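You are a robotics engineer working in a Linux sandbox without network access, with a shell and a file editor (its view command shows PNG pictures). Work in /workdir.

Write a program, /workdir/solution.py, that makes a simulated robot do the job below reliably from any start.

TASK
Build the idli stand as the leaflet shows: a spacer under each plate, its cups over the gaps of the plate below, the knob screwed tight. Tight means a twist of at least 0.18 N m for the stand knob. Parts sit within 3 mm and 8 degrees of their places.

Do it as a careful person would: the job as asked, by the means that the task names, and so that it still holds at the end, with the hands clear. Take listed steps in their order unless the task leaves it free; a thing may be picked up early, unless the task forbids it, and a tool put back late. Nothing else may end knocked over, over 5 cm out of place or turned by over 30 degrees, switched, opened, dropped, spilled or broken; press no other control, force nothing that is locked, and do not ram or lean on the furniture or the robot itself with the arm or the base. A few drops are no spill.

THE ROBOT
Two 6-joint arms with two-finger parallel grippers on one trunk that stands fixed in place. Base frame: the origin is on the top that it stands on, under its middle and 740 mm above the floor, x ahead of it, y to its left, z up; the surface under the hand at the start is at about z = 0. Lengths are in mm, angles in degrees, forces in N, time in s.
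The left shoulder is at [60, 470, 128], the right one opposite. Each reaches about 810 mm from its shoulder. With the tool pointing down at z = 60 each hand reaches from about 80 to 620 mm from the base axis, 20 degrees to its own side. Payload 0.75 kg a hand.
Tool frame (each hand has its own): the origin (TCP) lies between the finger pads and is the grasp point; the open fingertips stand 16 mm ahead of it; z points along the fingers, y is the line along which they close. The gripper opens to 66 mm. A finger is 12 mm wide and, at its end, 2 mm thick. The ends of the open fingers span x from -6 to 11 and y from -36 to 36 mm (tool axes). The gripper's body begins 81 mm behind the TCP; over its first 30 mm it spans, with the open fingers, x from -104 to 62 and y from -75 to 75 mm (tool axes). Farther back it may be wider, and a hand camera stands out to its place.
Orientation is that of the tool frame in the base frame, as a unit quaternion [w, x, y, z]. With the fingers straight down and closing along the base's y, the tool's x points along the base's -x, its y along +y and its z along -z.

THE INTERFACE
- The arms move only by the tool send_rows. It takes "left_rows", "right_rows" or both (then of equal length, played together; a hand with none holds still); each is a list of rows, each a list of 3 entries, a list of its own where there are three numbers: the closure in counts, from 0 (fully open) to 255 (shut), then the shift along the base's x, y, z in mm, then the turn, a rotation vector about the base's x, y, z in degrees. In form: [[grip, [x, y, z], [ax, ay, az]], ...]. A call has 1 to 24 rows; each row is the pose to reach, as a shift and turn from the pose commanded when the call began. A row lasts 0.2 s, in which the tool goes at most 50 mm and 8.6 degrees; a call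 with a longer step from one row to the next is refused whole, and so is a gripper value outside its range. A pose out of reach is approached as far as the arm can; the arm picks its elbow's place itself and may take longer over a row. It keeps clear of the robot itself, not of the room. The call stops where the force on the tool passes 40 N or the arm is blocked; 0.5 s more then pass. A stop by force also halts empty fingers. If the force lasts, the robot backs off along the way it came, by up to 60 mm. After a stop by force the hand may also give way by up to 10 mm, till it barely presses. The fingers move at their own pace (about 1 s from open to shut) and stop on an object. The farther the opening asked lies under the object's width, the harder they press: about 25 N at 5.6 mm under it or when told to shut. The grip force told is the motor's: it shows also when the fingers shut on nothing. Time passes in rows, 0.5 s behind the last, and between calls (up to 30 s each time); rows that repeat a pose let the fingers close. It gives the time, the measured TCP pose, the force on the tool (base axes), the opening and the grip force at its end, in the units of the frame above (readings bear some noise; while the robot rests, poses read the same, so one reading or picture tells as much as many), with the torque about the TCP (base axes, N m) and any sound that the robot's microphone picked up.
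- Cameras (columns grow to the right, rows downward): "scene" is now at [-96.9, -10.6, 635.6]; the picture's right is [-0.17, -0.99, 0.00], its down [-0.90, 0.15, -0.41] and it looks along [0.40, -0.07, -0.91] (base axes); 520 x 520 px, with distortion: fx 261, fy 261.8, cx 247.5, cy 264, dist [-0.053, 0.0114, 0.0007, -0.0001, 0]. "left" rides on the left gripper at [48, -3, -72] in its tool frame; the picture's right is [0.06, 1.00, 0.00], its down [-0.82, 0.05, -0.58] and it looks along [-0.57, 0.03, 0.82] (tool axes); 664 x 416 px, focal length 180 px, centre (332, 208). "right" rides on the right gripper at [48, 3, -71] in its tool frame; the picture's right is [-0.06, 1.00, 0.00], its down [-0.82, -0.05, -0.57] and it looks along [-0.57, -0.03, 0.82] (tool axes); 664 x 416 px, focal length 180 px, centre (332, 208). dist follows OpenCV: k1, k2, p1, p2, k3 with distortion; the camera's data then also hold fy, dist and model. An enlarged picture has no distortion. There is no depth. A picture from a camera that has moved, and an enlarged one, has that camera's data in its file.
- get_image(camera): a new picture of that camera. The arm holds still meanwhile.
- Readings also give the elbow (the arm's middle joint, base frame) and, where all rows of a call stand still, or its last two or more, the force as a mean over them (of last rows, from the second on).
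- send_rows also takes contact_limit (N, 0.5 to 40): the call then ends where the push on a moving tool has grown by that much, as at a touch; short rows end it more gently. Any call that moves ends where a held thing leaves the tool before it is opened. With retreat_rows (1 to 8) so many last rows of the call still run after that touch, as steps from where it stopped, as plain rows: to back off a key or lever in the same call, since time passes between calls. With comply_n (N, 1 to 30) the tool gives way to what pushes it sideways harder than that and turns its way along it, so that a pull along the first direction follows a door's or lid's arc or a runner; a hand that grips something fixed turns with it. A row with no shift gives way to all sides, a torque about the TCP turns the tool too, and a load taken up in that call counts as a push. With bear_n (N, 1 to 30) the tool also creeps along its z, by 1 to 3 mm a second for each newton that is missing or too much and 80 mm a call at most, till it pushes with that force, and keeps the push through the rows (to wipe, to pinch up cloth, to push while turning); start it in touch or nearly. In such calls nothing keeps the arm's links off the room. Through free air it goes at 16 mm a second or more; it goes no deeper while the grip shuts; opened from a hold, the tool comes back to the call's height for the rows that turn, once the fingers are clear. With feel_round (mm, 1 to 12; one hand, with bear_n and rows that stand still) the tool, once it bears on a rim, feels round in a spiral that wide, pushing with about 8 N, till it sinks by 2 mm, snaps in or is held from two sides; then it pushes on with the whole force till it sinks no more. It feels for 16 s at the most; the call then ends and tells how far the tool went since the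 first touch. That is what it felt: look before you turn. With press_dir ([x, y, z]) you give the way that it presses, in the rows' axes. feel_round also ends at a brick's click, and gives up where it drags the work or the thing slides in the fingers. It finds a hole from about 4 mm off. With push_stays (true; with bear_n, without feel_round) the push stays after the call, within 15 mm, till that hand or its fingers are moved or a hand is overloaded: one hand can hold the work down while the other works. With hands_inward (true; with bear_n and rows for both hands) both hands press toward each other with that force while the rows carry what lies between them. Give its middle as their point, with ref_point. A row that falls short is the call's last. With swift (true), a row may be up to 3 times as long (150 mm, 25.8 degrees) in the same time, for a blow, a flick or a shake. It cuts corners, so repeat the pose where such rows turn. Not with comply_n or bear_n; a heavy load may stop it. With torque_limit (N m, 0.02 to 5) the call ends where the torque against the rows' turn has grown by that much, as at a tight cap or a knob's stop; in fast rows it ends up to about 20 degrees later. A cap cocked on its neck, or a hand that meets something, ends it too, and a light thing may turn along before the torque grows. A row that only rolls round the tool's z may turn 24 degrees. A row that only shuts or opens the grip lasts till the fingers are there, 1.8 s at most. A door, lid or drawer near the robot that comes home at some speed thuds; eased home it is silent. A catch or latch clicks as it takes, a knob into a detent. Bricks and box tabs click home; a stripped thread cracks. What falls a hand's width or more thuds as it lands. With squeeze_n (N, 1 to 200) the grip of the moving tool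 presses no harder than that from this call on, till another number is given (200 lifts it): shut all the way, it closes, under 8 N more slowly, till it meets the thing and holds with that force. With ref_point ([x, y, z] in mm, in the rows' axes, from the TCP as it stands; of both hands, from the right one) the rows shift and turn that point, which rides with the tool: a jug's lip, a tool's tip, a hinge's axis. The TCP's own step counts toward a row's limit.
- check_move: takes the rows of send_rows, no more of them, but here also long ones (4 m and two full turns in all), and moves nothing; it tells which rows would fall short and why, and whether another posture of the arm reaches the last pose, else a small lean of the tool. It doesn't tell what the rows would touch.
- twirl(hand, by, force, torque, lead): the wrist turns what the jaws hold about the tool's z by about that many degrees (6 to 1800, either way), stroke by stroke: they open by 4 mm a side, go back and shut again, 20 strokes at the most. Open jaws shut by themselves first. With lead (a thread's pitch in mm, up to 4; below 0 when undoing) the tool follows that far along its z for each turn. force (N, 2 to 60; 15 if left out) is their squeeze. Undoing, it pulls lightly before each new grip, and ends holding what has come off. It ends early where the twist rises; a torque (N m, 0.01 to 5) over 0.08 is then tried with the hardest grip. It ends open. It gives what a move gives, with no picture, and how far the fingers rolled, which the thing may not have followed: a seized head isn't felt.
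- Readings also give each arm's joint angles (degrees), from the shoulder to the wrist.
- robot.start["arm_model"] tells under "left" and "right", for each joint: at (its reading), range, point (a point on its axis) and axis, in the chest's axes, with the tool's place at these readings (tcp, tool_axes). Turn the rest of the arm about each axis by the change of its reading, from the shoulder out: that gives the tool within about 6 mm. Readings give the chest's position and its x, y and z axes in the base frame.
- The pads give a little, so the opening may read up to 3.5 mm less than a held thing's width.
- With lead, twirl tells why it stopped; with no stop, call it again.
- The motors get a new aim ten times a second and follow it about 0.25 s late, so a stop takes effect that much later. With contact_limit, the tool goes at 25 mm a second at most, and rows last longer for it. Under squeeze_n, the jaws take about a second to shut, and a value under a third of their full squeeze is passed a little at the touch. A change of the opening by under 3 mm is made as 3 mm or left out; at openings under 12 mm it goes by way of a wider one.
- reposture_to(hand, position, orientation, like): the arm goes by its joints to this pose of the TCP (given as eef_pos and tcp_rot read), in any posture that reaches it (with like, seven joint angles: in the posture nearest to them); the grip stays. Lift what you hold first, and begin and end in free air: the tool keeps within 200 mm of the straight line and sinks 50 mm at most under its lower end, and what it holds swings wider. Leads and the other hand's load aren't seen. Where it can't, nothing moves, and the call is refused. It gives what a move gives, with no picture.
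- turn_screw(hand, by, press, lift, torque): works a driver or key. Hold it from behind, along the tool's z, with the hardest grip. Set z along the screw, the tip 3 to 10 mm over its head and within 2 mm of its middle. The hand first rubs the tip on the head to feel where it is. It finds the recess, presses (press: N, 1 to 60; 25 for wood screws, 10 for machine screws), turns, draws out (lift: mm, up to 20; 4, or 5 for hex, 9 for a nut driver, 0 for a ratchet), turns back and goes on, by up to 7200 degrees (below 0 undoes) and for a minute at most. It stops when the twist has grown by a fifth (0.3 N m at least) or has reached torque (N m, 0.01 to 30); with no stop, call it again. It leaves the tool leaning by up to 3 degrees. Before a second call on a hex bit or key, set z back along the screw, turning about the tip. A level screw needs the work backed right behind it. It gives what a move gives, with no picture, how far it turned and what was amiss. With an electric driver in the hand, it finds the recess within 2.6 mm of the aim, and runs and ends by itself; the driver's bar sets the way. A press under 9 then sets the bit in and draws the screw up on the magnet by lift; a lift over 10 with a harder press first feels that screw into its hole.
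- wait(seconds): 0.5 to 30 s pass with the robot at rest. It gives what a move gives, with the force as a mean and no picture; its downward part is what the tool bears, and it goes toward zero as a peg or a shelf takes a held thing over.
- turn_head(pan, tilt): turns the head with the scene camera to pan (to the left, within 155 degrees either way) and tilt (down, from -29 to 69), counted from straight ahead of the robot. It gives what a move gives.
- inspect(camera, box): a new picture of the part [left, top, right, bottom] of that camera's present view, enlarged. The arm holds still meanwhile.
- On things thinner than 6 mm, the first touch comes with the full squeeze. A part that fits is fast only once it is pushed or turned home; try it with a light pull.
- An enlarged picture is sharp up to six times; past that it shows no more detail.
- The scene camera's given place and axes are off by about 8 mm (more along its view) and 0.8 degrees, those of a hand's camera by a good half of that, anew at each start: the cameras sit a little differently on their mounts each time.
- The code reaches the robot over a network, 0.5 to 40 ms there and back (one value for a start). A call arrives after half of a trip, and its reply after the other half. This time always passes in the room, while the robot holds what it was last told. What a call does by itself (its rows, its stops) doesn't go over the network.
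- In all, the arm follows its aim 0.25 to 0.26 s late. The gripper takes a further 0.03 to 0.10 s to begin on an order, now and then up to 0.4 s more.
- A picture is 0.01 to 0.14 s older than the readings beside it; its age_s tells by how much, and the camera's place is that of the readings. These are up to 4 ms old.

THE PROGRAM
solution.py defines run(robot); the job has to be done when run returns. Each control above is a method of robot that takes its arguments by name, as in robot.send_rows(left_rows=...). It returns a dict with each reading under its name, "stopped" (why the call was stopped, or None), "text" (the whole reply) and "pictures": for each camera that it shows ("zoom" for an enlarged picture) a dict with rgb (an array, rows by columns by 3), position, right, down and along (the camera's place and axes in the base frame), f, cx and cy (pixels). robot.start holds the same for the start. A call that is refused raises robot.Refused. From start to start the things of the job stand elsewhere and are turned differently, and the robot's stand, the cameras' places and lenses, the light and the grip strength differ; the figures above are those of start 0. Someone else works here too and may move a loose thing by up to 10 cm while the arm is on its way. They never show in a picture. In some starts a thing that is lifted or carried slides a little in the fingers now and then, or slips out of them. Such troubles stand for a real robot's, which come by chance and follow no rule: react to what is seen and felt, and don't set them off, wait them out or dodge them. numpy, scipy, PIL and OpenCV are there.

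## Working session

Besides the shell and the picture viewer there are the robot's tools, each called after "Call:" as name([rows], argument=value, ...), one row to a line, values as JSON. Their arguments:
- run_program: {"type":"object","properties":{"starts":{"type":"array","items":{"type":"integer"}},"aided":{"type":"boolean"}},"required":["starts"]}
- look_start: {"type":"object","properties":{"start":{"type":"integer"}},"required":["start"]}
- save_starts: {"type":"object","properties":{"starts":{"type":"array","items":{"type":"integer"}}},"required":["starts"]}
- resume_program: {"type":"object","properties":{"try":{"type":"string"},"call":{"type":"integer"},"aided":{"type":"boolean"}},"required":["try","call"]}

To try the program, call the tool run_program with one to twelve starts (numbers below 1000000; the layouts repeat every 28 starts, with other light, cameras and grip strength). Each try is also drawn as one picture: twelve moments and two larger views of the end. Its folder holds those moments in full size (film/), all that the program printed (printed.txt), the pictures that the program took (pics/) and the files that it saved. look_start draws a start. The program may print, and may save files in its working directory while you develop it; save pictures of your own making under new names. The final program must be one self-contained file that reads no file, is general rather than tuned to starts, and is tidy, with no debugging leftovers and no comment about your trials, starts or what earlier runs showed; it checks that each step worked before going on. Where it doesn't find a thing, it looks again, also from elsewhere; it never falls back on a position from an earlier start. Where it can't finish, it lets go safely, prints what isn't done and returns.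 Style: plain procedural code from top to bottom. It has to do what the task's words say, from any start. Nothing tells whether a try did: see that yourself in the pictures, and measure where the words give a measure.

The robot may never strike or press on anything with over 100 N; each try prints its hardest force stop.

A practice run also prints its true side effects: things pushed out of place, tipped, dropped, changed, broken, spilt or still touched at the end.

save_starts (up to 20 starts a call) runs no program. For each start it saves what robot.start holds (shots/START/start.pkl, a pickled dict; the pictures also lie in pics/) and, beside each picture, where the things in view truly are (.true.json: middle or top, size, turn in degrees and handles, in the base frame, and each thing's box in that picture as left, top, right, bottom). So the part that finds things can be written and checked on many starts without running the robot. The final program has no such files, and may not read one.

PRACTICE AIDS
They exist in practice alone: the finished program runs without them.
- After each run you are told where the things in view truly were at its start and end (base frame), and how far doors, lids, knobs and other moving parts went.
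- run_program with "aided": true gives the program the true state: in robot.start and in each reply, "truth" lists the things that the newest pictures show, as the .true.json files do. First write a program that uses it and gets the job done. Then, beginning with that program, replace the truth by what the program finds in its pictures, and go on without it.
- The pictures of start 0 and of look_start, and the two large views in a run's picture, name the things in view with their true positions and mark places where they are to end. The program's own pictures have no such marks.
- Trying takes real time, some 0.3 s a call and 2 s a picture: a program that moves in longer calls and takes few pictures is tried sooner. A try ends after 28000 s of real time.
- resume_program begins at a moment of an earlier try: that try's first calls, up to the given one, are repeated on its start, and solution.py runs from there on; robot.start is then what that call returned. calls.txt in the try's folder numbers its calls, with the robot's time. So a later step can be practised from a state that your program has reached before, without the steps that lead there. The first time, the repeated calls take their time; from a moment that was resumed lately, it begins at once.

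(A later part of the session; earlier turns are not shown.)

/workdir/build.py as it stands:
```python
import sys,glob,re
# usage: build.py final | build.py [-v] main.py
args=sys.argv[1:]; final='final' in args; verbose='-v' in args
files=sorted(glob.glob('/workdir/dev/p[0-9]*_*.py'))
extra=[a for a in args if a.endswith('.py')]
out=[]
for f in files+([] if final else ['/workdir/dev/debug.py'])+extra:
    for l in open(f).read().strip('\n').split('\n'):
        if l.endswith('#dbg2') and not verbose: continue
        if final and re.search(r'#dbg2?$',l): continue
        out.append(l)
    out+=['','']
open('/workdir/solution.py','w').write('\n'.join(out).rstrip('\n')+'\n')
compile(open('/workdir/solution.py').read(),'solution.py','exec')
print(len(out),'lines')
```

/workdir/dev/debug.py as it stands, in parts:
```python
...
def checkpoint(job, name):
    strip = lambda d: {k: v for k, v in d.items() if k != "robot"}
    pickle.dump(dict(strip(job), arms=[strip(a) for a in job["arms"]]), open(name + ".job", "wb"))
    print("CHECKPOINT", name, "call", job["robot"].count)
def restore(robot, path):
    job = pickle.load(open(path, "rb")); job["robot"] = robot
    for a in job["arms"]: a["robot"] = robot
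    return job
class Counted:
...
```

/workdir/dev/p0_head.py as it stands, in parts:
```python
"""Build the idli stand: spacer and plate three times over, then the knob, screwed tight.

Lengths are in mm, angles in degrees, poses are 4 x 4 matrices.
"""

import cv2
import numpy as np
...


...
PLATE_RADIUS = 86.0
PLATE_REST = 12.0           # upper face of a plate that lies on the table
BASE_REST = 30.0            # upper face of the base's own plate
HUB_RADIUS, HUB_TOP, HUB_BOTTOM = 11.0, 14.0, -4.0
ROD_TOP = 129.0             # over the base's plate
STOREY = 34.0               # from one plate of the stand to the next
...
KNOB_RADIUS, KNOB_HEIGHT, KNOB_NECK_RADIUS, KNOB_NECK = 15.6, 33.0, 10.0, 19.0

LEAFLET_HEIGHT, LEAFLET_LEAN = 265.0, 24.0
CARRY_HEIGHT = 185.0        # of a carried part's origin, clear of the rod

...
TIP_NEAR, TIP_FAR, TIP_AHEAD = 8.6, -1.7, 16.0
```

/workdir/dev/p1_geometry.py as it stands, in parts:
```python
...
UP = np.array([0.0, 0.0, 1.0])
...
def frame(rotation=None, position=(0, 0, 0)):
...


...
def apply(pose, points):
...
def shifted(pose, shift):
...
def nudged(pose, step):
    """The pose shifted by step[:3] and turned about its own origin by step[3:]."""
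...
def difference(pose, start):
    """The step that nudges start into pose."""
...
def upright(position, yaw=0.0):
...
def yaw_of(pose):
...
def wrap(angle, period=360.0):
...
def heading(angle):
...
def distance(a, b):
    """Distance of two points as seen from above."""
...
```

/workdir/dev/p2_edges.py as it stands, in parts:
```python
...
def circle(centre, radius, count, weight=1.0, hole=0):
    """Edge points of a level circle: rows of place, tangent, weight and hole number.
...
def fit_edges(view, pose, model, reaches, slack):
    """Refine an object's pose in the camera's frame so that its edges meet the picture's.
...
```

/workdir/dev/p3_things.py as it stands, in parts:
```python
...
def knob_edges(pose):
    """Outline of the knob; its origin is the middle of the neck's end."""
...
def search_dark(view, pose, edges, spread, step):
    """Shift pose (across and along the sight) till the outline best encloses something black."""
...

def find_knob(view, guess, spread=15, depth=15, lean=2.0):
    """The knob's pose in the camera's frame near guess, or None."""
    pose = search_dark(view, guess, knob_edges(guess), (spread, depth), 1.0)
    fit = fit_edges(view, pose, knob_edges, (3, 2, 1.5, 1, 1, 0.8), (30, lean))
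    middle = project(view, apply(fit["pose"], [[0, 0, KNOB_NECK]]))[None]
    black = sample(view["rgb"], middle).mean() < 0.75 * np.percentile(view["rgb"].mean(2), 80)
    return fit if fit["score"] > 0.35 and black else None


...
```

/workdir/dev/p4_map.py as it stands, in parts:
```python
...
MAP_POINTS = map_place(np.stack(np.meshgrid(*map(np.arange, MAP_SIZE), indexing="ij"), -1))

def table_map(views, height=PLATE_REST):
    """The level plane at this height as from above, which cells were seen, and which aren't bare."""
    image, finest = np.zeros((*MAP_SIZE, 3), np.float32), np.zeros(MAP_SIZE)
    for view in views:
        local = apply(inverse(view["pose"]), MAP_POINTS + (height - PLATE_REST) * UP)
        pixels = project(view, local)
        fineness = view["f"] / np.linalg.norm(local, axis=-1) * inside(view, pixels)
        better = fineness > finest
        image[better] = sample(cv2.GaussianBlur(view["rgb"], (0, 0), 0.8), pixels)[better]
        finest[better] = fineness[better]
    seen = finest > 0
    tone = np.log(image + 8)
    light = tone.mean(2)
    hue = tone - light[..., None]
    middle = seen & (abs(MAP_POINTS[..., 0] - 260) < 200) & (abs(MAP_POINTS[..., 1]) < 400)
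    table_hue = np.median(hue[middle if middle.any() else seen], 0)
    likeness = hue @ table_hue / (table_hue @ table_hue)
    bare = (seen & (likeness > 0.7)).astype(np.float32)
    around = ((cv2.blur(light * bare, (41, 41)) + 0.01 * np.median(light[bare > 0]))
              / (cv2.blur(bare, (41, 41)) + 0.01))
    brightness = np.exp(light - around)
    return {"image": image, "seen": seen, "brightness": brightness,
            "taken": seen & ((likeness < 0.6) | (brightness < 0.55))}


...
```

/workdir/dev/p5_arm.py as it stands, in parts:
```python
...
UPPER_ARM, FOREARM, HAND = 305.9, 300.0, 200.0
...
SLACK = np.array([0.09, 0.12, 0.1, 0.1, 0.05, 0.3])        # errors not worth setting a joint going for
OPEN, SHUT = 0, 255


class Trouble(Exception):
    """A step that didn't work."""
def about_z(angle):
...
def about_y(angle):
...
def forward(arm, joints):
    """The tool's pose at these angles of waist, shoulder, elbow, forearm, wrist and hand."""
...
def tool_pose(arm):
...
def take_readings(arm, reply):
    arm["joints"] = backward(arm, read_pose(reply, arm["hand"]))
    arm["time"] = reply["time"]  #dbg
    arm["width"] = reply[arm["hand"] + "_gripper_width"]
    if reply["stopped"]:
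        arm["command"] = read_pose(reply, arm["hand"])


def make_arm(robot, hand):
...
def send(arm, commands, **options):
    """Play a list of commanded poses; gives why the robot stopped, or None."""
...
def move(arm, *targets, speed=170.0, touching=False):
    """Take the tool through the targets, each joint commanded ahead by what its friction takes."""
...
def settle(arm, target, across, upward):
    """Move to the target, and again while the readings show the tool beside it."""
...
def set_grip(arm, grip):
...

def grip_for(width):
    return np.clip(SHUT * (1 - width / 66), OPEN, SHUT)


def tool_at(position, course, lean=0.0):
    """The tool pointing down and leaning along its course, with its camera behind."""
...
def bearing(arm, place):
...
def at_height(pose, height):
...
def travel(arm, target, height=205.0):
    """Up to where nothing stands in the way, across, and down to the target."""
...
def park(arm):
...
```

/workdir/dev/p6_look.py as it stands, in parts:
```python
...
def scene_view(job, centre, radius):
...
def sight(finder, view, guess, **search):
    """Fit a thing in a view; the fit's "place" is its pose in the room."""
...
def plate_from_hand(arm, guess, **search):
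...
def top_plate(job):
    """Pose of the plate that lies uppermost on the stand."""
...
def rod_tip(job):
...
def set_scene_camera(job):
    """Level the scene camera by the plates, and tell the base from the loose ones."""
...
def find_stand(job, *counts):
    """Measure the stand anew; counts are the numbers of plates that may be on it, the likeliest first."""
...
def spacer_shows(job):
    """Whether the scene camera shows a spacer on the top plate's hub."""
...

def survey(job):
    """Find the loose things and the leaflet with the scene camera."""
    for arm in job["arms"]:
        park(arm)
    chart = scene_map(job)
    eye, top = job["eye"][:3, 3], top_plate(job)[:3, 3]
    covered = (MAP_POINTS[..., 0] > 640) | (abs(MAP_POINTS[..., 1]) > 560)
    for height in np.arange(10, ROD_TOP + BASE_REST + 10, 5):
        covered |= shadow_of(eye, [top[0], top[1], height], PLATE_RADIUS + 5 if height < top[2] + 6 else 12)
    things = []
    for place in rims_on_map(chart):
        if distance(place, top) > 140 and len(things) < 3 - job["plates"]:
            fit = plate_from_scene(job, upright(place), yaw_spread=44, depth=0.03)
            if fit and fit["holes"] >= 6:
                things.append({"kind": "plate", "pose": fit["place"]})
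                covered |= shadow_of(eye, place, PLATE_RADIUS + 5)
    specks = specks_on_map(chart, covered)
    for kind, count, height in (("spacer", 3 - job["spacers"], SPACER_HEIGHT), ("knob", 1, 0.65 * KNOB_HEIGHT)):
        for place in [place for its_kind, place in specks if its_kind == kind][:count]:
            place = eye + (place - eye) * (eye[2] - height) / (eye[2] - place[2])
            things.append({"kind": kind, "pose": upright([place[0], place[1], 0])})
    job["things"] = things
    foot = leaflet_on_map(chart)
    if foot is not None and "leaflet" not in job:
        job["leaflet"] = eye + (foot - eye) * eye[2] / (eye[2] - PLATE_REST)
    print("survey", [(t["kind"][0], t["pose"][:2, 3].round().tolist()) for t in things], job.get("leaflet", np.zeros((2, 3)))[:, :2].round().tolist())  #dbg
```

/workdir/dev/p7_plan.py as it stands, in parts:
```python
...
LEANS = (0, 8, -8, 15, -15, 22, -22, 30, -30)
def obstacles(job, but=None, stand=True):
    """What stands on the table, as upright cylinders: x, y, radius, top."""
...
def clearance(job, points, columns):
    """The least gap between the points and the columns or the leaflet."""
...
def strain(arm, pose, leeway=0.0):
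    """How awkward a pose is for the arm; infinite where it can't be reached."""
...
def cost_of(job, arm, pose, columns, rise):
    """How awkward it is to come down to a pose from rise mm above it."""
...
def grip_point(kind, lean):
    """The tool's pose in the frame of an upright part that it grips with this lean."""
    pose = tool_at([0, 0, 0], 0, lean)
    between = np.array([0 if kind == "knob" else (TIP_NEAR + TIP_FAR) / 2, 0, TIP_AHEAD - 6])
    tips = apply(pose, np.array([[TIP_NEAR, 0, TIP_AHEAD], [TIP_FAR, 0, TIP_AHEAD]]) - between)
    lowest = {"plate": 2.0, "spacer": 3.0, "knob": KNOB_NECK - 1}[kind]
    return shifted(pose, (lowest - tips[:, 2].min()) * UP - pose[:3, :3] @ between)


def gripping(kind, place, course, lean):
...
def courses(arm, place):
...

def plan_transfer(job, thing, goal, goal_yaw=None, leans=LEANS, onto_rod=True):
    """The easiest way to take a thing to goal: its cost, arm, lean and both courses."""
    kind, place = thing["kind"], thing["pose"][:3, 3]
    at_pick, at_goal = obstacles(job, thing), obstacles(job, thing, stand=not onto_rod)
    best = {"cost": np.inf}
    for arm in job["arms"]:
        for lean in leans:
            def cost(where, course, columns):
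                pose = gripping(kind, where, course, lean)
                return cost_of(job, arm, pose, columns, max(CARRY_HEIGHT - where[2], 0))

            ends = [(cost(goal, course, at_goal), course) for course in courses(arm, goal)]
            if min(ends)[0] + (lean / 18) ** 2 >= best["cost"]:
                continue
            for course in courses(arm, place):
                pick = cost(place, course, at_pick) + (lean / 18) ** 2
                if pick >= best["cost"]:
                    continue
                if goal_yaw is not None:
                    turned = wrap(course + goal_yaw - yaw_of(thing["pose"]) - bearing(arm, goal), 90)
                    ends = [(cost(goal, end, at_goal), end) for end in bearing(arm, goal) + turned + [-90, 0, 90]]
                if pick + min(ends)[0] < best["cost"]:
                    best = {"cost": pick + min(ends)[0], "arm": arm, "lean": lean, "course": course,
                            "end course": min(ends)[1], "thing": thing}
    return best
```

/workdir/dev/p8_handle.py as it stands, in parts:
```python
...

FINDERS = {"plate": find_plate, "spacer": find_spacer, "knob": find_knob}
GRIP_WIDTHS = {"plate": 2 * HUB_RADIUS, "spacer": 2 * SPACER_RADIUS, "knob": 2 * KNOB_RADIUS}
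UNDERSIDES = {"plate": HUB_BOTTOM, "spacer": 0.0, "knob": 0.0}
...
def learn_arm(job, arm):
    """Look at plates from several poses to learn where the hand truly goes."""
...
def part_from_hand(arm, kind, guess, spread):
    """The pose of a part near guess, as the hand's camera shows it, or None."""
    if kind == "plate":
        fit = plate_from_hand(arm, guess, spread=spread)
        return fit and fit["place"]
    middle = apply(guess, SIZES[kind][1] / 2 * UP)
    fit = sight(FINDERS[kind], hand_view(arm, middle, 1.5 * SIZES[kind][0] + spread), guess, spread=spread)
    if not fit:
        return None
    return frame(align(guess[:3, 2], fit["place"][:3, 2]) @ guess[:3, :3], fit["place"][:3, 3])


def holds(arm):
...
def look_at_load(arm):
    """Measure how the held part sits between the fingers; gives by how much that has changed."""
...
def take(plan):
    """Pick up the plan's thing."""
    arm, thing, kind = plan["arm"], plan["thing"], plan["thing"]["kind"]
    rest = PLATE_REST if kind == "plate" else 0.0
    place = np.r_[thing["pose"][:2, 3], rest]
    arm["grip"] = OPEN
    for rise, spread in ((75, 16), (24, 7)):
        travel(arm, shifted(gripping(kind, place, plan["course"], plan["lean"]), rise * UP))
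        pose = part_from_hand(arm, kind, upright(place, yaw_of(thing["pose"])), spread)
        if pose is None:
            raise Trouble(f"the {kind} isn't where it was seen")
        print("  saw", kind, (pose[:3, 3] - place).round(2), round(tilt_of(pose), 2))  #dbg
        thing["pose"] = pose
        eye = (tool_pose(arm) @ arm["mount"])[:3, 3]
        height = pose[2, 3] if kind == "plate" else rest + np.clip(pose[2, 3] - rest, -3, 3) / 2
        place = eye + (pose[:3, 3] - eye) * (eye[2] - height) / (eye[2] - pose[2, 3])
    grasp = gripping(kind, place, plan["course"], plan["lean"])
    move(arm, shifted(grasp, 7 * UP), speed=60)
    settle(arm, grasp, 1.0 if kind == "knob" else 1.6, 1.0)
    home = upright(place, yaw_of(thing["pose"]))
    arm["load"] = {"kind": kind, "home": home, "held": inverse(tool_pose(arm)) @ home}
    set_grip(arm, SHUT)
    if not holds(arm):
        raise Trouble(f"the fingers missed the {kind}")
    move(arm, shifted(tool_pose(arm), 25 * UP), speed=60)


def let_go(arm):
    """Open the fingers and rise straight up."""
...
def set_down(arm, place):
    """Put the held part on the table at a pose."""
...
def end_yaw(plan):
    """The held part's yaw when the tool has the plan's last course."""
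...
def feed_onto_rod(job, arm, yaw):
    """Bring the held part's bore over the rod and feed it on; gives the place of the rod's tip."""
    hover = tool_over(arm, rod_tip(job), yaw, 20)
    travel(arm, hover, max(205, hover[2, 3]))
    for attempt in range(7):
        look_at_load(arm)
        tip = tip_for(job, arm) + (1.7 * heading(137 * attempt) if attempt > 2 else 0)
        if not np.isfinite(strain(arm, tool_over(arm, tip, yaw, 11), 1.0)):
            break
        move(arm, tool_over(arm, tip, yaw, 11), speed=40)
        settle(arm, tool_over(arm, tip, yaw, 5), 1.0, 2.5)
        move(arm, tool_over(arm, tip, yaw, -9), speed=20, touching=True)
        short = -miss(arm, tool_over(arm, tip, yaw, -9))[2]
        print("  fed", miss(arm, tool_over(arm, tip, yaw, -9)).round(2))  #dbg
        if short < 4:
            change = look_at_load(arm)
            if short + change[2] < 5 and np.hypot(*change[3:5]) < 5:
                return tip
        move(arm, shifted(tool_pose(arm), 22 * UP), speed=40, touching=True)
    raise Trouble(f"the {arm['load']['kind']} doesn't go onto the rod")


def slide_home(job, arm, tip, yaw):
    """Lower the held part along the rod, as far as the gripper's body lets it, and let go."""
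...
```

```bash
cd /workdir && git init -q 2>/dev/null; cp -r dev /tmp/dev_bak1 && python3 - <<'E'
import re
def sub(f,a,b,n=1):
    s=open(f).read(); assert s.count(a)>=1,(f,a); open(f,'w').write(s.replace(a,b) if n==0 else s.replace(a,b,n))
sub('dev/p5_arm.py','''    arm["width"] = reply[arm["hand"] + "_gripper_width"]
''','''    arm["width"] = reply[arm["hand"] + "_gripper_width"]
    arm["push"], arm["twist"] = reply[arm["hand"] + "_force"][2], reply[arm["hand"] + "_moment"][2]
''')
sub('dev/p5_arm.py','''OPEN, SHUT = 0, 255
''','''STIFFNESS = 3500.0          # of shoulder and elbow, N mm for each degree
OPEN, SHUT = 0, 255
''')
sub('dev/p5_arm.py','''def grip_for(width):''','''def press(arm, newtons):
    """Bear straight down with about this force."""
    reach = distance(tool_pose(arm)[:3, 3], arm["shoulder"])
    levers = np.array([0, reach, reach - UPPER_ARM * np.sin(np.radians(arm["joints"][1])), 0, 0, 0])
    command = forward(arm, arm["joints"] + arm["sag"] + newtons * levers / STIFFNESS)
    send(arm, [nudged(arm["command"], share * difference(command, arm["command"])) for share in (0.5, 1, 1)])


def roll(arm, angle, pace, **options):
    """Turn the hand's last joint alone, by pace degrees a row; gives why the robot stopped, or None."""
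    count = max(int(np.ceil(abs(angle) / pace)), 1)
    rows = [[arm["grip"], [0, 0, 0], (arm["command"][:3, 2] * angle * min(row / count, 1)).tolist()]
            for row in range(1, count + 2)]
    reply = arm["robot"].send_rows(**{arm["hand"] + "_rows": rows}, **options)
    arm["command"] = arm["command"] @ frame(about_z(angle))
    take_readings(arm, reply)
    return reply["stopped"]


def grip_for(width):''')
# planner: base as a kind
sub('dev/p7_plan.py','''    lowest = {"plate": 2.0, "spacer": 3.0, "knob": KNOB_NECK - 1}[kind]''','''    lowest = {"plate": 2.0, "spacer": 3.0, "knob": KNOB_NECK - 1, "base": ROD_TOP - 22}[kind]''')
s=open('dev/p7_plan.py').read()
s=s.replace('leans=LEANS, onto_rod=True):','):').replace('goal_yaw=None, ):','goal_yaw=None):').replace('for lean in leans:','for lean in LEANS:')
s=s.replace('''    at_pick, at_goal = obstacles(job, thing), obstacles(job, thing, stand=not onto_rod)''','''    at_pick, at_goal = obstacles(job, thing), obstacles(job, thing, stand=False)''')
s+='''

def screwing_pose(arm, stand, course=None):
    """The tool upright over the stand's rod, with the knob's head between the fingers."""
    place = stand + (KNOB_SEAT + KNOB_NECK + 1 + TIP_AHEAD) * UP
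    return tool_at(place, bearing(arm, place) if course is None else course)


def screwing_strain(arm, stand):
    return strain(arm, screwing_pose(arm, stand))


def plan_shift(job):
    """The shortest way to bring the base where a hand can turn the knob, or None."""
    place, columns = job["stand"][:3, 3], obstacles(job, stand=False)
    for length in range(10, 130, 10):
        plans = []
        for goal in (place + length * heading(angle) for angle in range(0, 360, 20)):
            gap = clearance(job, circle(goal - BASE_REST * UP, PLATE_RADIUS, 36)[:, :3], columns)
            awkward = min(screwing_strain(arm, goal) for arm in job["arms"])
            if gap > 6 and awkward < 0.6:
                plans.append((awkward + 5 / gap, goal))
        if not plans:
            continue
        goal = min(plans, key=lambda plan: plan[0])[1]
        plans = [{"cost": (lean / 18) ** 2 + sum(cost_of(job, arm, gripping("base", where, course, lean), columns, 60)
                                                 for where in (place, goal)),
                  "arm": arm, "lean": lean, "course": course, "goal": goal}
                 for arm in job["arms"] for lean in LEANS for course in courses(arm, place)]
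        plan = min(plans, key=lambda plan: plan["cost"])
        if np.isfinite(plan["cost"]):
            return dict(plan, thing={"kind": "base", "pose": job["stand"]})
    return None
'''
open('dev/p7_plan.py','w').write(s)
sub('dev/p0_head.py','''
LEAFLET_HEIGHT''','''KNOB_SEAT = 3 * STOREY + HUB_TOP            # over the base's plate
ROD_RADIUS = 4.0

LEAFLET_HEIGHT''')
sub('dev/p8_handle.py','''"knob": 2 * KNOB_RADIUS}''','''"knob": 2 * KNOB_RADIUS, "base": 2 * ROD_RADIUS}
RESTS = {"plate": PLATE_REST, "spacer": 0.0, "knob": 0.0, "base": BASE_REST}''')
sub('dev/p8_handle.py','''    if kind == "plate":
        fit = plate_from_hand(arm, guess, spread=spread)''','''    if kind in ("plate", "base"):
        fit = plate_from_hand(arm, guess, spread=spread)''')
sub('dev/p8_handle.py','''    rest = PLATE_REST if kind == "plate" else 0.0
''','''    rest = RESTS[kind]
''')
sub('dev/p8_handle.py','''height = pose[2, 3] if kind == "plate" else''','''height = pose[2, 3] if kind in ("plate", "base") else''')
sub('dev/p8_handle.py','''        if short < 4:
            change = look_at_load(arm)
            if short + change[2] < 5 and''','''        allowed = 5.5 if arm["load"]["kind"] == "knob" else 4.0
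        if short < allowed:
            change = look_at_load(arm)
            if short + change[2] < allowed + 1 and''')
sub('dev/p8_handle.py','''FINDERS = {"plate": find_plate, "spacer": find_spacer, "knob": find_knob}''','''FINDERS = {"spacer": find_spacer, "knob": find_knob}''')
sub('dev/p3_things.py','''def find_knob(view, guess, spread=15, depth=15, lean=2.0):
    """The knob's pose in the camera's frame near guess, or None."""
    pose = search_dark(view, guess, knob_edges(guess), (spread, depth), 1.0)
    fit = fit_edges(view, pose, knob_edges, (3, 2, 1.5, 1, 1, 0.8), (30, lean))''','''def find_knob(view, guess, spread=15, lean=2.0):
    """The knob's pose in the camera's frame near guess, or None."""
    pose = search_dark(view, guess, knob_edges(guess), (spread, max(spread - 5, 0)), 1.0)
    fit = fit_edges(view, pose, knob_edges, (3, 2, 1.5, 1, 1, 0.8), (spread / 5, lean))''')
sub('dev/p6_look.py','''def survey(job):''','''def knob_gap(job):
    """How far the knob stands over its seat, as the scene camera shows it; None where it isn't on the rod."""
    seat = shifted(job["stand"], KNOB_SEAT * UP)
    view = scene_view(job, apply(seat, 20 * UP), 40)
    fit = sight(find_knob, view, shifted(seat, 3 * UP), spread=8)
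    if not fit:
        return None
    eye = view["pose"][:3, 3]
    sight_line = apply(fit["place"], KNOB_NECK * UP) - eye
    crossing = eye + sight_line * ((seat[:2, 3] - eye[:2]) @ sight_line[:2]) / (sight_line[:2] @ sight_line[:2])
    print("  knob gap", round(crossing[2] - KNOB_NECK - seat[2, 3], 2), round(distance(crossing, seat[:3, 3]), 2))  #dbg
    return crossing[2] - KNOB_NECK - seat[2, 3] if distance(crossing, seat[:3, 3]) < 4 else None


def survey(job):''')
sub('dev/p6_look.py','''    job["things"] = things
''','''    for kind, count in (("spacer", 3 - job["spacers"]), ("knob", 1)):
        hidden = [thing for thing in job["things"] if thing["kind"] == kind and on_map(covered, thing["pose"][:3, 3])]
        things += hidden[:count - sum(thing["kind"] == kind for thing in things)]
    job["things"] = things
''')
sub('dev/p4_map.py','''def table_map(''','''def on_map(mask, place, margin=20):
    """Whether a mask of the map's cells covers a place, or something near it."""
    return mask[np.linalg.norm(MAP_POINTS[..., :2] - place[:2], axis=-1) < margin].any()


def table_map(''')
E
cat > dev/p9_job.py <<'E'

# ---------------------------------------------------------------- screwing the knob

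STROKE = 155.0              # the wrist rolls from so far back to so far ahead
DOWN_FORCE = 14.0           # keeps the base from turning on the table
TIGHT = 0.28                # N m beyond what the wrist and the running thread take


def grip_knob(job, arm):
    """Centre the open fingers on the rod and shut them on the knob."""
    fit = plate_from_hand(arm, top_plate(job), spread=12, yaw_spread=16, depth=0.03)
    if not fit:
        raise Trouble("the stand isn't where it was seen")
    place = apply(fit["place"], (ROD_TOP - 3 * STOREY) * UP) - ROD_TOP * UP
    print("  axis", (place - job["stand"][:3, 3]).round(1), wrap(yaw_of(fit["place"]) - yaw_of(top_plate(job)), 90).round(1), fit["holes"], "tcp", (tool_pose(arm)[:3, 3] - place).round(1))  #dbg
    job["stand"] = upright(place, yaw_of(fit["place"]) - 3 * 45)
    target = screwing_pose(arm, place, yaw_of(tool_pose(arm) @ frame(about_y(180))))
    if tool_pose(arm)[2, 3] > target[2, 3] + 10:
        move(arm, at_height(target, tool_pose(arm)[2, 3]), shifted(target, 6 * UP), speed=60)
    settle(arm, target, 0.8, 2.0)
    set_grip(arm, SHUT)
    if abs(arm["width"] - GRIP_WIDTHS["knob"]) > 4:
        raise Trouble("the fingers missed the knob")


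def turn_knob(arm, thread):
    """One stroke: briskly while the knob runs free, in small steps once it is snug. True when it is tight."""
    press(arm, thread["force"])
    print("  press", arm["push"], arm["width"])  #dbg
    while arm["joints"][5] < STROKE - 2:
        idle = np.median(thread["idle"])
        if thread["steps"] is None:
            stopped = roll(arm, min(STROKE - arm["joints"][5], 170), 9, torque_limit=0.1)
            print("  roll", arm["joints"][5].round(), arm["twist"], arm["push"], stopped and stopped[:70])  #dbg
            if stopped or arm["twist"] > idle + 0.08:
                thread["steps"] = 0
                press(arm, thread["force"])
            else:
                thread["idle"].append(arm["twist"])
            continue
        roll(arm, 3, 3)
        thread["steps"] += 1
        print("  step", arm["joints"][5].round(), arm["twist"], arm["push"], round(idle, 2))  #dbg
        if arm["twist"] > idle + TIGHT and thread["twist"] > idle + TIGHT - 0.06:
            return True
        thread["twist"] = arm["twist"]
        if thread["steps"] > 4 and arm["twist"] < idle + 0.05:
            thread["steps"] = None
        elif thread["steps"] % 10 == 0:
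            thread["force"] += 5
            if thread["force"] > 2 * DOWN_FORCE:
                raise Trouble("the stand turns along with the knob")
            press(arm, thread["force"])
    return False


def screw_knob(job):
    arm = min(job["arms"], key=lambda arm: strain(arm, screwing_pose(arm, job["stand"][:3, 3]), 1.5))
    over = shifted(screwing_pose(arm, job["stand"][:3, 3]), 35 * UP)
    if not np.isfinite(strain(arm, over, 1.5)):
        raise Trouble("neither hand reaches the knob from straight above")
    arm["grip"] = OPEN
    travel(arm, over, over[2, 3])
    thread = {"force": DOWN_FORCE, "idle": [0.07], "steps": None, "twist": 0.0}
    for _ in range(14):
        roll(arm, -STROKE - arm["joints"][5], 22)
        grip_knob(job, arm)
        tight = turn_knob(arm, thread)
        press(arm, 3)
        set_grip(arm, grip_for(54))
        print("  stroke done", arm["time"], job["robot"].truth)  #dbg
        if tight:
            break
    let_go(arm)
    park(arm)
    find_stand(job, 3)
    gap = knob_gap(job)
    if not tight or gap is None or gap > 2.5:
        raise Trouble("the knob isn't tight on its seat")
    job["knob"] = "tight"


# ---------------------------------------------------------------- the job

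def loose(job, kind):
    """The loose things of a kind, those next to the stand first."""
    return sorted((thing for thing in job["things"] if thing["kind"] == kind),
                  key=lambda thing: distance(thing["pose"][:3, 3], rod_tip(job)))


def forget(job, thing):
    job["things"] = [other for other in job["things"] if other is not thing]


def shift_base(job, plan):
    arm = plan["arm"]
    print("shift", arm["hand"], plan["lean"], round(plan["course"]), (plan["goal"] - job["stand"][:3, 3]).round(), round(plan["cost"], 1))  #dbg
    shift = plan["goal"] - job["stand"][:3, 3]
    take(plan)
    set_down(arm, shifted(arm["load"]["home"], shift))
    job["stand"] = shifted(job["stand"], shift)
    park(arm)
    find_stand(job, job["plates"])


def add_part(job, kind):
    """Put the next spacer or plate, or the knob, on the rod and see that it sits there."""
    yaw = yaw_of(top_plate(job)) + 45 if kind == "plate" else None
    plans = (plan_transfer(job, thing, rod_tip(job), yaw) for thing in loose(job, kind))
    plan = next((plan for plan in plans if np.isfinite(plan["cost"])), None)
    if plan is None:
        raise Trouble(f"no {kind} was found within reach")
    arm = plan["arm"]
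    print(kind, arm["hand"], plan["lean"], round(plan["course"]), round(plan["end course"]), round(plan["cost"], 1), "t", arm["time"], "call", job["robot"].count)  #dbg
    forget(job, plan["thing"])
    take(plan)
    if kind == "plate":
        look_at_load(arm)
        find_stand(job, job["plates"])
        yaw = end_yaw(plan) + wrap(yaw_of(top_plate(job)) + 45 - end_yaw(plan), 90)
    else:
        yaw = end_yaw(plan)
    slide_home(job, arm, feed_onto_rod(job, arm, yaw), yaw)
    park(arm)
    before = progress(job)
    check_stand(job, job["plates"] + (kind == "plate"))
    if progress(job) == before:
        raise Trouble(f"the {kind} doesn't show on the stand")


def progress(job):
    return job["plates"], job["spacers"], job["knob"]


def check_stand(job, *counts):
    """See where the stand is and what is on it."""
    find_stand(job, *counts)
    if job["plates"] == 3:
        job["knob"] = "loose" if knob_gap(job) is None else "on"
    elif job["spacers"] == job["plates"] and spacer_shows(job):
        job["spacers"] += 1


def take_stock(job):
    """Find everything, at the start and after any trouble."""
    for arm in job["arms"]:
        park(arm)
    if "stand" in job:
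        check_stand(job, *range(job["plates"], job["spacers"] + 1))
    else:
        set_scene_camera(job)
    survey(job)
    for arm in job["arms"]:
        if len(arm["sightings"]) < 2:
            learn_arm(job, arm)


def next_step(job):
    place = job["stand"][:3, 3]
    if job["plates"] < 3 and min(screwing_strain(arm, place) for arm in job["arms"]) > 1.0:
        plan = plan_shift(job)
        if plan:
            return shift_base(job, plan)
    if job["plates"] < 3:
        return add_part(job, "plate" if job["spacers"] > job["plates"] else "spacer")
    return add_part(job, "knob") if job["knob"] == "loose" else screw_knob(job)


def free_hands(job):
    """Put back what a hand holds, and open the fingers."""
    for arm in job["arms"]:
        try:
            if holds(arm):
                set_down(arm, arm["load"]["home"])
            elif arm["grip"] == SHUT:
                let_go(arm)
        except (Trouble, job["robot"].Refused) as trouble:
            print(f"While letting go: {trouble}")


def run(robot):
    robot = Counted(robot)  #dbg
    job = {"robot": robot, "arms": [make_arm(robot, hand) for hand in ("left", "right")],
           "plates": 0, "spacers": 0, "knob": "loose", "things": []}
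    work(job)


def work(job):
    robot = job["robot"]
    for _ in range(8):
        try:
            take_stock(job)
            while job["knob"] != "tight":
                checkpoint(job, f"c{robot.count}")  #dbg
                next_step(job)
            print("The stand is built and its knob is tight.")
            return
        except (Trouble, robot.Refused) as trouble:
            print(f"Trouble: {trouble}")
            free_hands(job)
            checkpoint(job, f"t{robot.count}")  #dbg
    print(f"Not done: {job['spacers']} of 3 spacers and {job['plates']} of 3 plates are on, "
          f"and the knob is {'not tight' if job['knob'] == 'on' else 'not on'}.")
E
cat > dev/x5.py <<'E'
def run(robot):
    robot = Counted(robot)
    job = restore(robot, "/workdir/runs/011_start12/stack.job")
    job["knob"] = "loose"
    work(job)
E
python3 build.py dev/x5.py; cat /tmp/plan.py
```

```text
1520 lines
exec(open('/workdir/dev/lib.py').read())
class R: pass
def mkjob(s):
    r=R(); r.start=load(f'/workdir/shots/{s}/start.pkl')
    job={'arms':[make_arm(r,h) for h in ('left','right')],'plates':0,'spacers':0,'things':[]}
    for t in json.load(open(f'/workdir/shots/{s}/pics/000_scene.true.json'))['things']:
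        c=np.array(t['centre']); n=t['name']
        if n=='idli stand base': job['stand']=upright([c[0],c[1],BASE_REST],t['yaw'])
        elif n=='leaflet':
            a=heading(t['yaw']); f=np.r_[c[:2],0]-96*np.cross(UP,a); job['leaflet']=np.array([f-210*a,f+210*a])
        else:
            k=n.split()[-1]; job['things'].append({'kind':k,'pose':upright([c[0],c[1],PLATE_REST if k=='plate' else 0],t['yaw'])})
    return job
if __name__=='__main__':
  for s in range(14):
    job=mkjob(s); out=[]; t0=time.time()
    if 'stand' not in job or len(job['things'])!=7: print(s,'missing',len(job['things'])); 
    for kind in ['spacer','plate']*3+['knob']:
        ts=[t for t in job['things'] if t['kind']==kind]
        if not ts: continue
        t=min(ts,key=lambda t:distance(t['pose'][:3,3],rod_tip(job)))
        p=plan_transfer(job,t,rod_tip(job),yaw_of(job['stand'])+45*(job['plates']+1) if kind=='plate' else None,leans=(0,) if kind=='knob' else LEANS)
        out.append(f"{kind[0]}:{p['arm']['hand'][0]}{p['lean']:+d}/{p['cost']:.1f}" if np.isfinite(p['cost']) else kind[0]+':NONE')
        job['things']=[x for x in job['things'] if x is not t]; job['plates']+=kind=='plate'
    print(s,job['stand'][:2,3],' '.join(out),round(time.time()-t0,1))
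```

Call:
resume_program(try="011_start12", call=197, aided=true)

```text
start 12: the program ran to its end; ended at 431 s after 120 calls; force stops 0; side effects: none; picture: runs/019_start12/film.png
truly, at the start (base frame, mm): idli stand base middle [206.0, 31.0, 79.0], turned -86.0 degrees; spacer middle [358.0, 101.0, 8.0], turned -10.0 degrees; idli plate middle [61.0, 258.0, 13.0], turned 80.0 degrees; spacer middle [377.0, 179.0, 8.0], turned 42.0 degrees; idli plate middle [110.0, -276.0, 13.0], turned -101.0 degrees; spacer middle [318.0, 263.0, 8.0], turned 117.0 degrees; idli plate middle [429.0, -153.0, 13.0], turned -115.0 degrees; stand knob middle [234.0, 238.0, 17.0], turned -37.0 degrees; leaflet middle [513.0, 237.0, 133.0], turned -91.0 degrees
truly, at the end (base frame, mm): idli stand base middle [206.0, 34.0, 79.0], turned -86.0 degrees; idli plate middle [207.0, 34.0, 65.0], turned 49.0 degrees; idli plate middle [207.0, 34.0, 133.0], turned -132.0 degrees; idli plate middle [207.0, 34.0, 99.0], turned -86.0 degrees; stand knob middle [206.0, 34.0, 162.0], turned -90.0 degrees; leaflet middle [513.0, 237.0, 133.0], turned -91.0 degrees
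 -86.0, 0), (' knob', [206.0, 33.0, 168.0], 46.0, 0)]
     k012_plate (0.54, 9)
  axis [-0.1  0.7 -0.3] 0.0 9 tcp [ -0.   -0.1 150.1]
  press 13.5 30.1
  roll 15.0 0.07 16.6 None
  roll 155.0 0.05 15.2 None
  stroke done 328.6 [(' base', [206.0, 34.0, 79.0], -86.0, 0), ('plate', 65.0, 49.0, 0), ('plate', 133.0, -131.0, 0), ('plate', 99.0, -86.0, 0), (' knob', [206.0, 34.0, 167.0], 97.0, 0)]
     k013_plate (0.52, 8)
  axis [-0.2  0.7  0.1] -0.0 8 tcp [  0.1   0.2 150.8]
  press 15.6 30.1
  roll 15.0 0.06 14.2 None
  roll 155.0 0.11 15.4 None
  stroke done 346.6 [(' base', [206.0, 34.0, 79.0], -86.0, 0), ('plate', 65.0, 49.0, 0), ('plate', 133.0, -131.0, 0), ('plate', 99.0, -86.0, 0), (' knob', [206.0, 34.0, 166.0], 147.0, 0)]
     k014_plate (0.54, 8)
  axis [ 0.4 -0.2  0.2] -0.0 8 tcp [ -0.6  -0.1 150.5]
  press 16.8 30.1
  roll 16.0 0.05 15.8 None
  roll 154.0 0.05 12.4 None
  stroke done 366.1 [(' base', [206.0, 34.0, 79.0], -86.0, 0), ('plate', 65.0, 49.0, 0), ('plate', 133.0, -131.0, 0), ('plate', 99.0, -86.0, 0), (' knob', [206.0, 34.0, 164.0], -161.0, 0)]
     k015_plate (0.52, 8)
  axis [-0.2  0.1 -0.3] 0.1 8 tcp [ -0.6   0.1 150.1]
  press 13.8 30.1
  roll 15.0 0.08 12.9 None
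  roll 155.0 0.04 14.1 None
  stroke done 384.8 [(' base', [206.0, 34.0, 79.0], -86.0, 0), ('plate', 65.0, 49.0, 0), ('plate', 133.0, -131.0, 0), ('plate', 99.0, -86.0, 0), (' knob', [206.0, 34.0, 163.0], -112.0, 0)]
     k016_plate (0.55, 9)
  axis [0.1 0.2 0.1] -0.1 9 tcp [ -0.8   0.4 149.7]
  press 14.8 30.1
  roll 15.0 0.04 15.3 None
  roll 155.0 0.16 14.3 None
  stroke done 405.9 [(' base', [206.0, 34.0, 79.0], -86.0, 0), ('plate', 65.0, 49.0, 0), ('plate', 133.0, -131.0, 0), ('plate', 99.0, -86.0, 0), (' knob', [206.0, 34.0, 162.0], -61.0, 0)]
     k017_plate (0.55, 9)
  axis [-0.1 -0.  -0.2] -0.5 9 tcp [ -0.6  -0.1 150.9]
  press 14.9 30.1
  step -152.0 0.13 12.9 0.06
  step -148.0 0.18 14.5 0.06
  step -145.0 0.24 14.6 0.06
  step -143.0 0.2 15.4 0.06
  step -140.0 0.23 14.8 0.06
  step -137.0 0.23 13.1 0.06
  step -134.0 0.27 14.2 0.06
  step -131.0 0.3 13.7 0.06
  step -128.0 0.32 13.7 0.06
  step -125.0 0.38 13.3 0.06
  stroke done 424.2 [(' base', [206.0, 34.0, 79.0], -86.0, 0), ('plate', 65.0, 49.0, 0), ('plate', 133.0, -132.0, 0), ('plate', 99.0, -86.0, 0), (' knob', [206.0, 34.0, 162.0], -90.0, 0)]
     k018_plate (0.76, 12)
  stand [202.3  45.9 131.9] 48.2 0.07 12 0.76
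     k019_knob (0.57, None)
  knob gap -1.96 0.17
The stand is built and its knob is tight.
```

```bash
cd /workdir && rm -rf .git; cat runs/019_start12/printed.txt | sed "s/'plate', //g; s/\.0\([],]\)/\1/g" | cut -c1-190
```

```text
     k001_plate (0.78, 12)
  stand [202.6  43.3 132.3] 49.2 0.07 12 0.78
     k002_knob None
survey [('k', [230, 250])] [[420, 465], [413, 41]]
CHECKPOINT c8 call 8
knob left 0 -52 -72 0.3 t 207.2 call 8
     k003_knob (0.53, None)
  saw knob [-0.17  0.5  -0.83] 0.09
     k004_knob (0.51, None)
  saw knob [ 1.04  0.14 -2.21] 0.23
     k005_knob (0.38, None)
  held knob 30.4 [ 0.52 -0.85  0.61 -0.35 -0.11  0.  ]
     k006_plate (0.5, 8)
  rod [ 0.22  0.18 -0.71] 0.03 8 0.5
  fed [ 0.46 -0.33 -0.9   0.05 -0.05 -0.41]
     k007_knob (0.43, None)
  held knob 30.1 [-0.02  0.33 -0.32  0.31  0.23 -0.  ]
  down [ 0.93 -0.7  -2.99  0.11  0.02 -0.27]
     k008_plate (0.74, 12)
  stand [202.1  44.  132.3] 49.2 0.05 12 0.74
     k009_knob (0.63, None)
  knob gap 5.87 0.28
CHECKPOINT c29 call 29
     k010_plate (0.66, 11)
  axis [-0.7  0.6 -0.5] -0.2 11 tcp [ -0.1  -1.7 183.6]
  press 12.9 30.4
  roll 16.0 0.06 13.2 None
  roll 155.0 0.04 12.7 None
  stroke done 289.9 [(' base', [206, 33, 79], -86, 0), (65, 49, 0), (133, -131, 0), (99, -86, 0), (' knob', [206, 33, 169], -4, 0)]
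     k011_plate (0.52, 8)
  axis [0.2 0.6 0. ] 0.0 8 tcp [  0.4  -0.5 149.8]
  press 14.3 30.4
  roll 15.0 0.11 15.0 None
  roll 155.0 0.07 12.0 None
  stroke done 309.5 [(' base', [206, 33, 79], -86, 0), (65, 49, 0), (133, -131, 0), (99, -86, 0), (' knob', [206, 33, 168], 46, 0)]
     k012_plate (0.54, 9)
  axis [-0.1  0.7 -0.3] 0.0 9 tcp [ -0.   -0.1 150.1]
  press 13.5 30.1
  roll 15.0 0.07 16.6 None
  roll 155.0 0.05 15.2 None
  stroke done 328.6 [(' base', [206, 34, 79], -86, 0), (65, 49, 0), (133, -131, 0), (99, -86, 0), (' knob', [206, 34, 167], 97, 0)]
     k013_plate (0.52, 8)
  axis [-0.2  0.7  0.1] -0.0 8 tcp [  0.1   0.2 150.8]
  press 15.6 30.1
  roll 15.0 0.06 14.2 None
  roll 155.0 0.11 15.4 None
  stroke done 346.6 [(' base', [206, 34, 79], -86, 0), (65, 49, 0), (133, -131, 0), (99, -86, 0), (' knob', [206, 34, 166], 147, 0)]
     k014_plate (0.54, 8)
  axis [ 0.4 -0.2  0.2] -0.0 8 tcp [ -0.6  -0.1 150.5]
  press 16.8 30.1
  roll 16.0 0.05 15.8 None
  roll 154.0 0.05 12.4 None
  stroke done 366.1 [(' base', [206, 34, 79], -86, 0), (65, 49, 0), (133, -131, 0), (99, -86, 0), (' knob', [206, 34, 164], -161, 0)]
     k015_plate (0.52, 8)
  axis [-0.2  0.1 -0.3] 0.1 8 tcp [ -0.6   0.1 150.1]
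  press 13.8 30.1
  roll 15.0 0.08 12.9 None
  roll 155.0 0.04 14.1 None
  stroke done 384.8 [(' base', [206, 34, 79], -86, 0), (65, 49, 0), (133, -131, 0), (99, -86, 0), (' knob', [206, 34, 163], -112, 0)]
     k016_plate (0.55, 9)
  axis [0.1 0.2 0.1] -0.1 9 tcp [ -0.8   0.4 149.7]
  press 14.8 30.1
  roll 15.0 0.04 15.3 None
  roll 155.0 0.16 14.3 None
  stroke done 405.9 [(' base', [206, 34, 79], -86, 0), (65, 49, 0), (133, -131, 0), (99, -86, 0), (' knob', [206, 34, 162], -61, 0)]
     k017_plate (0.55, 9)
  axis [-0.1 -0.  -0.2] -0.5 9 tcp [ -0.6  -0.1 150.9]
  press 14.9 30.1
  step -152.0 0.13 12.9 0.06
  step -148.0 0.18 14.5 0.06
  step -145.0 0.24 14.6 0.06
  step -143.0 0.2 15.4 0.06
  step -140.0 0.23 14.8 0.06
  step -137.0 0.23 13.1 0.06
  step -134.0 0.27 14.2 0.06
  step -131.0 0.3 13.7 0.06
  step -128.0 0.32 13.7 0.06
  step -125.0 0.38 13.3 0.06
  stroke done 424.2 [(' base', [206, 34, 79], -86, 0), (65, 49, 0), (133, -132, 0), (99, -86, 0), (' knob', [206, 34, 162], -90, 0)]
     k018_plate (0.76, 12)
  stand [202.3  45.9 131.9] 48.2 0.07 12 0.76
     k019_knob (0.57, None)
  knob gap -1.96 0.17
The stand is built and its knob is tight.
```

```bash
cd /workdir && python3 build.py && cat > brief.sh <<'E'
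#!/bin/bash
# brief.sh runs/NNN*: condensed log
for d in "$@"; do echo "=== $d"; grep -E "^(spacer|plate|knob|shift|Trouble|While|STOPPED|OUT|The stand|Not done|Traceback|[A-Za-z]*Error|survey)|fed|spacer shows|knob gap" $d/printed.txt | cut -c1-170; done
E
chmod +x brief.sh
```

```text
1513 lines
```

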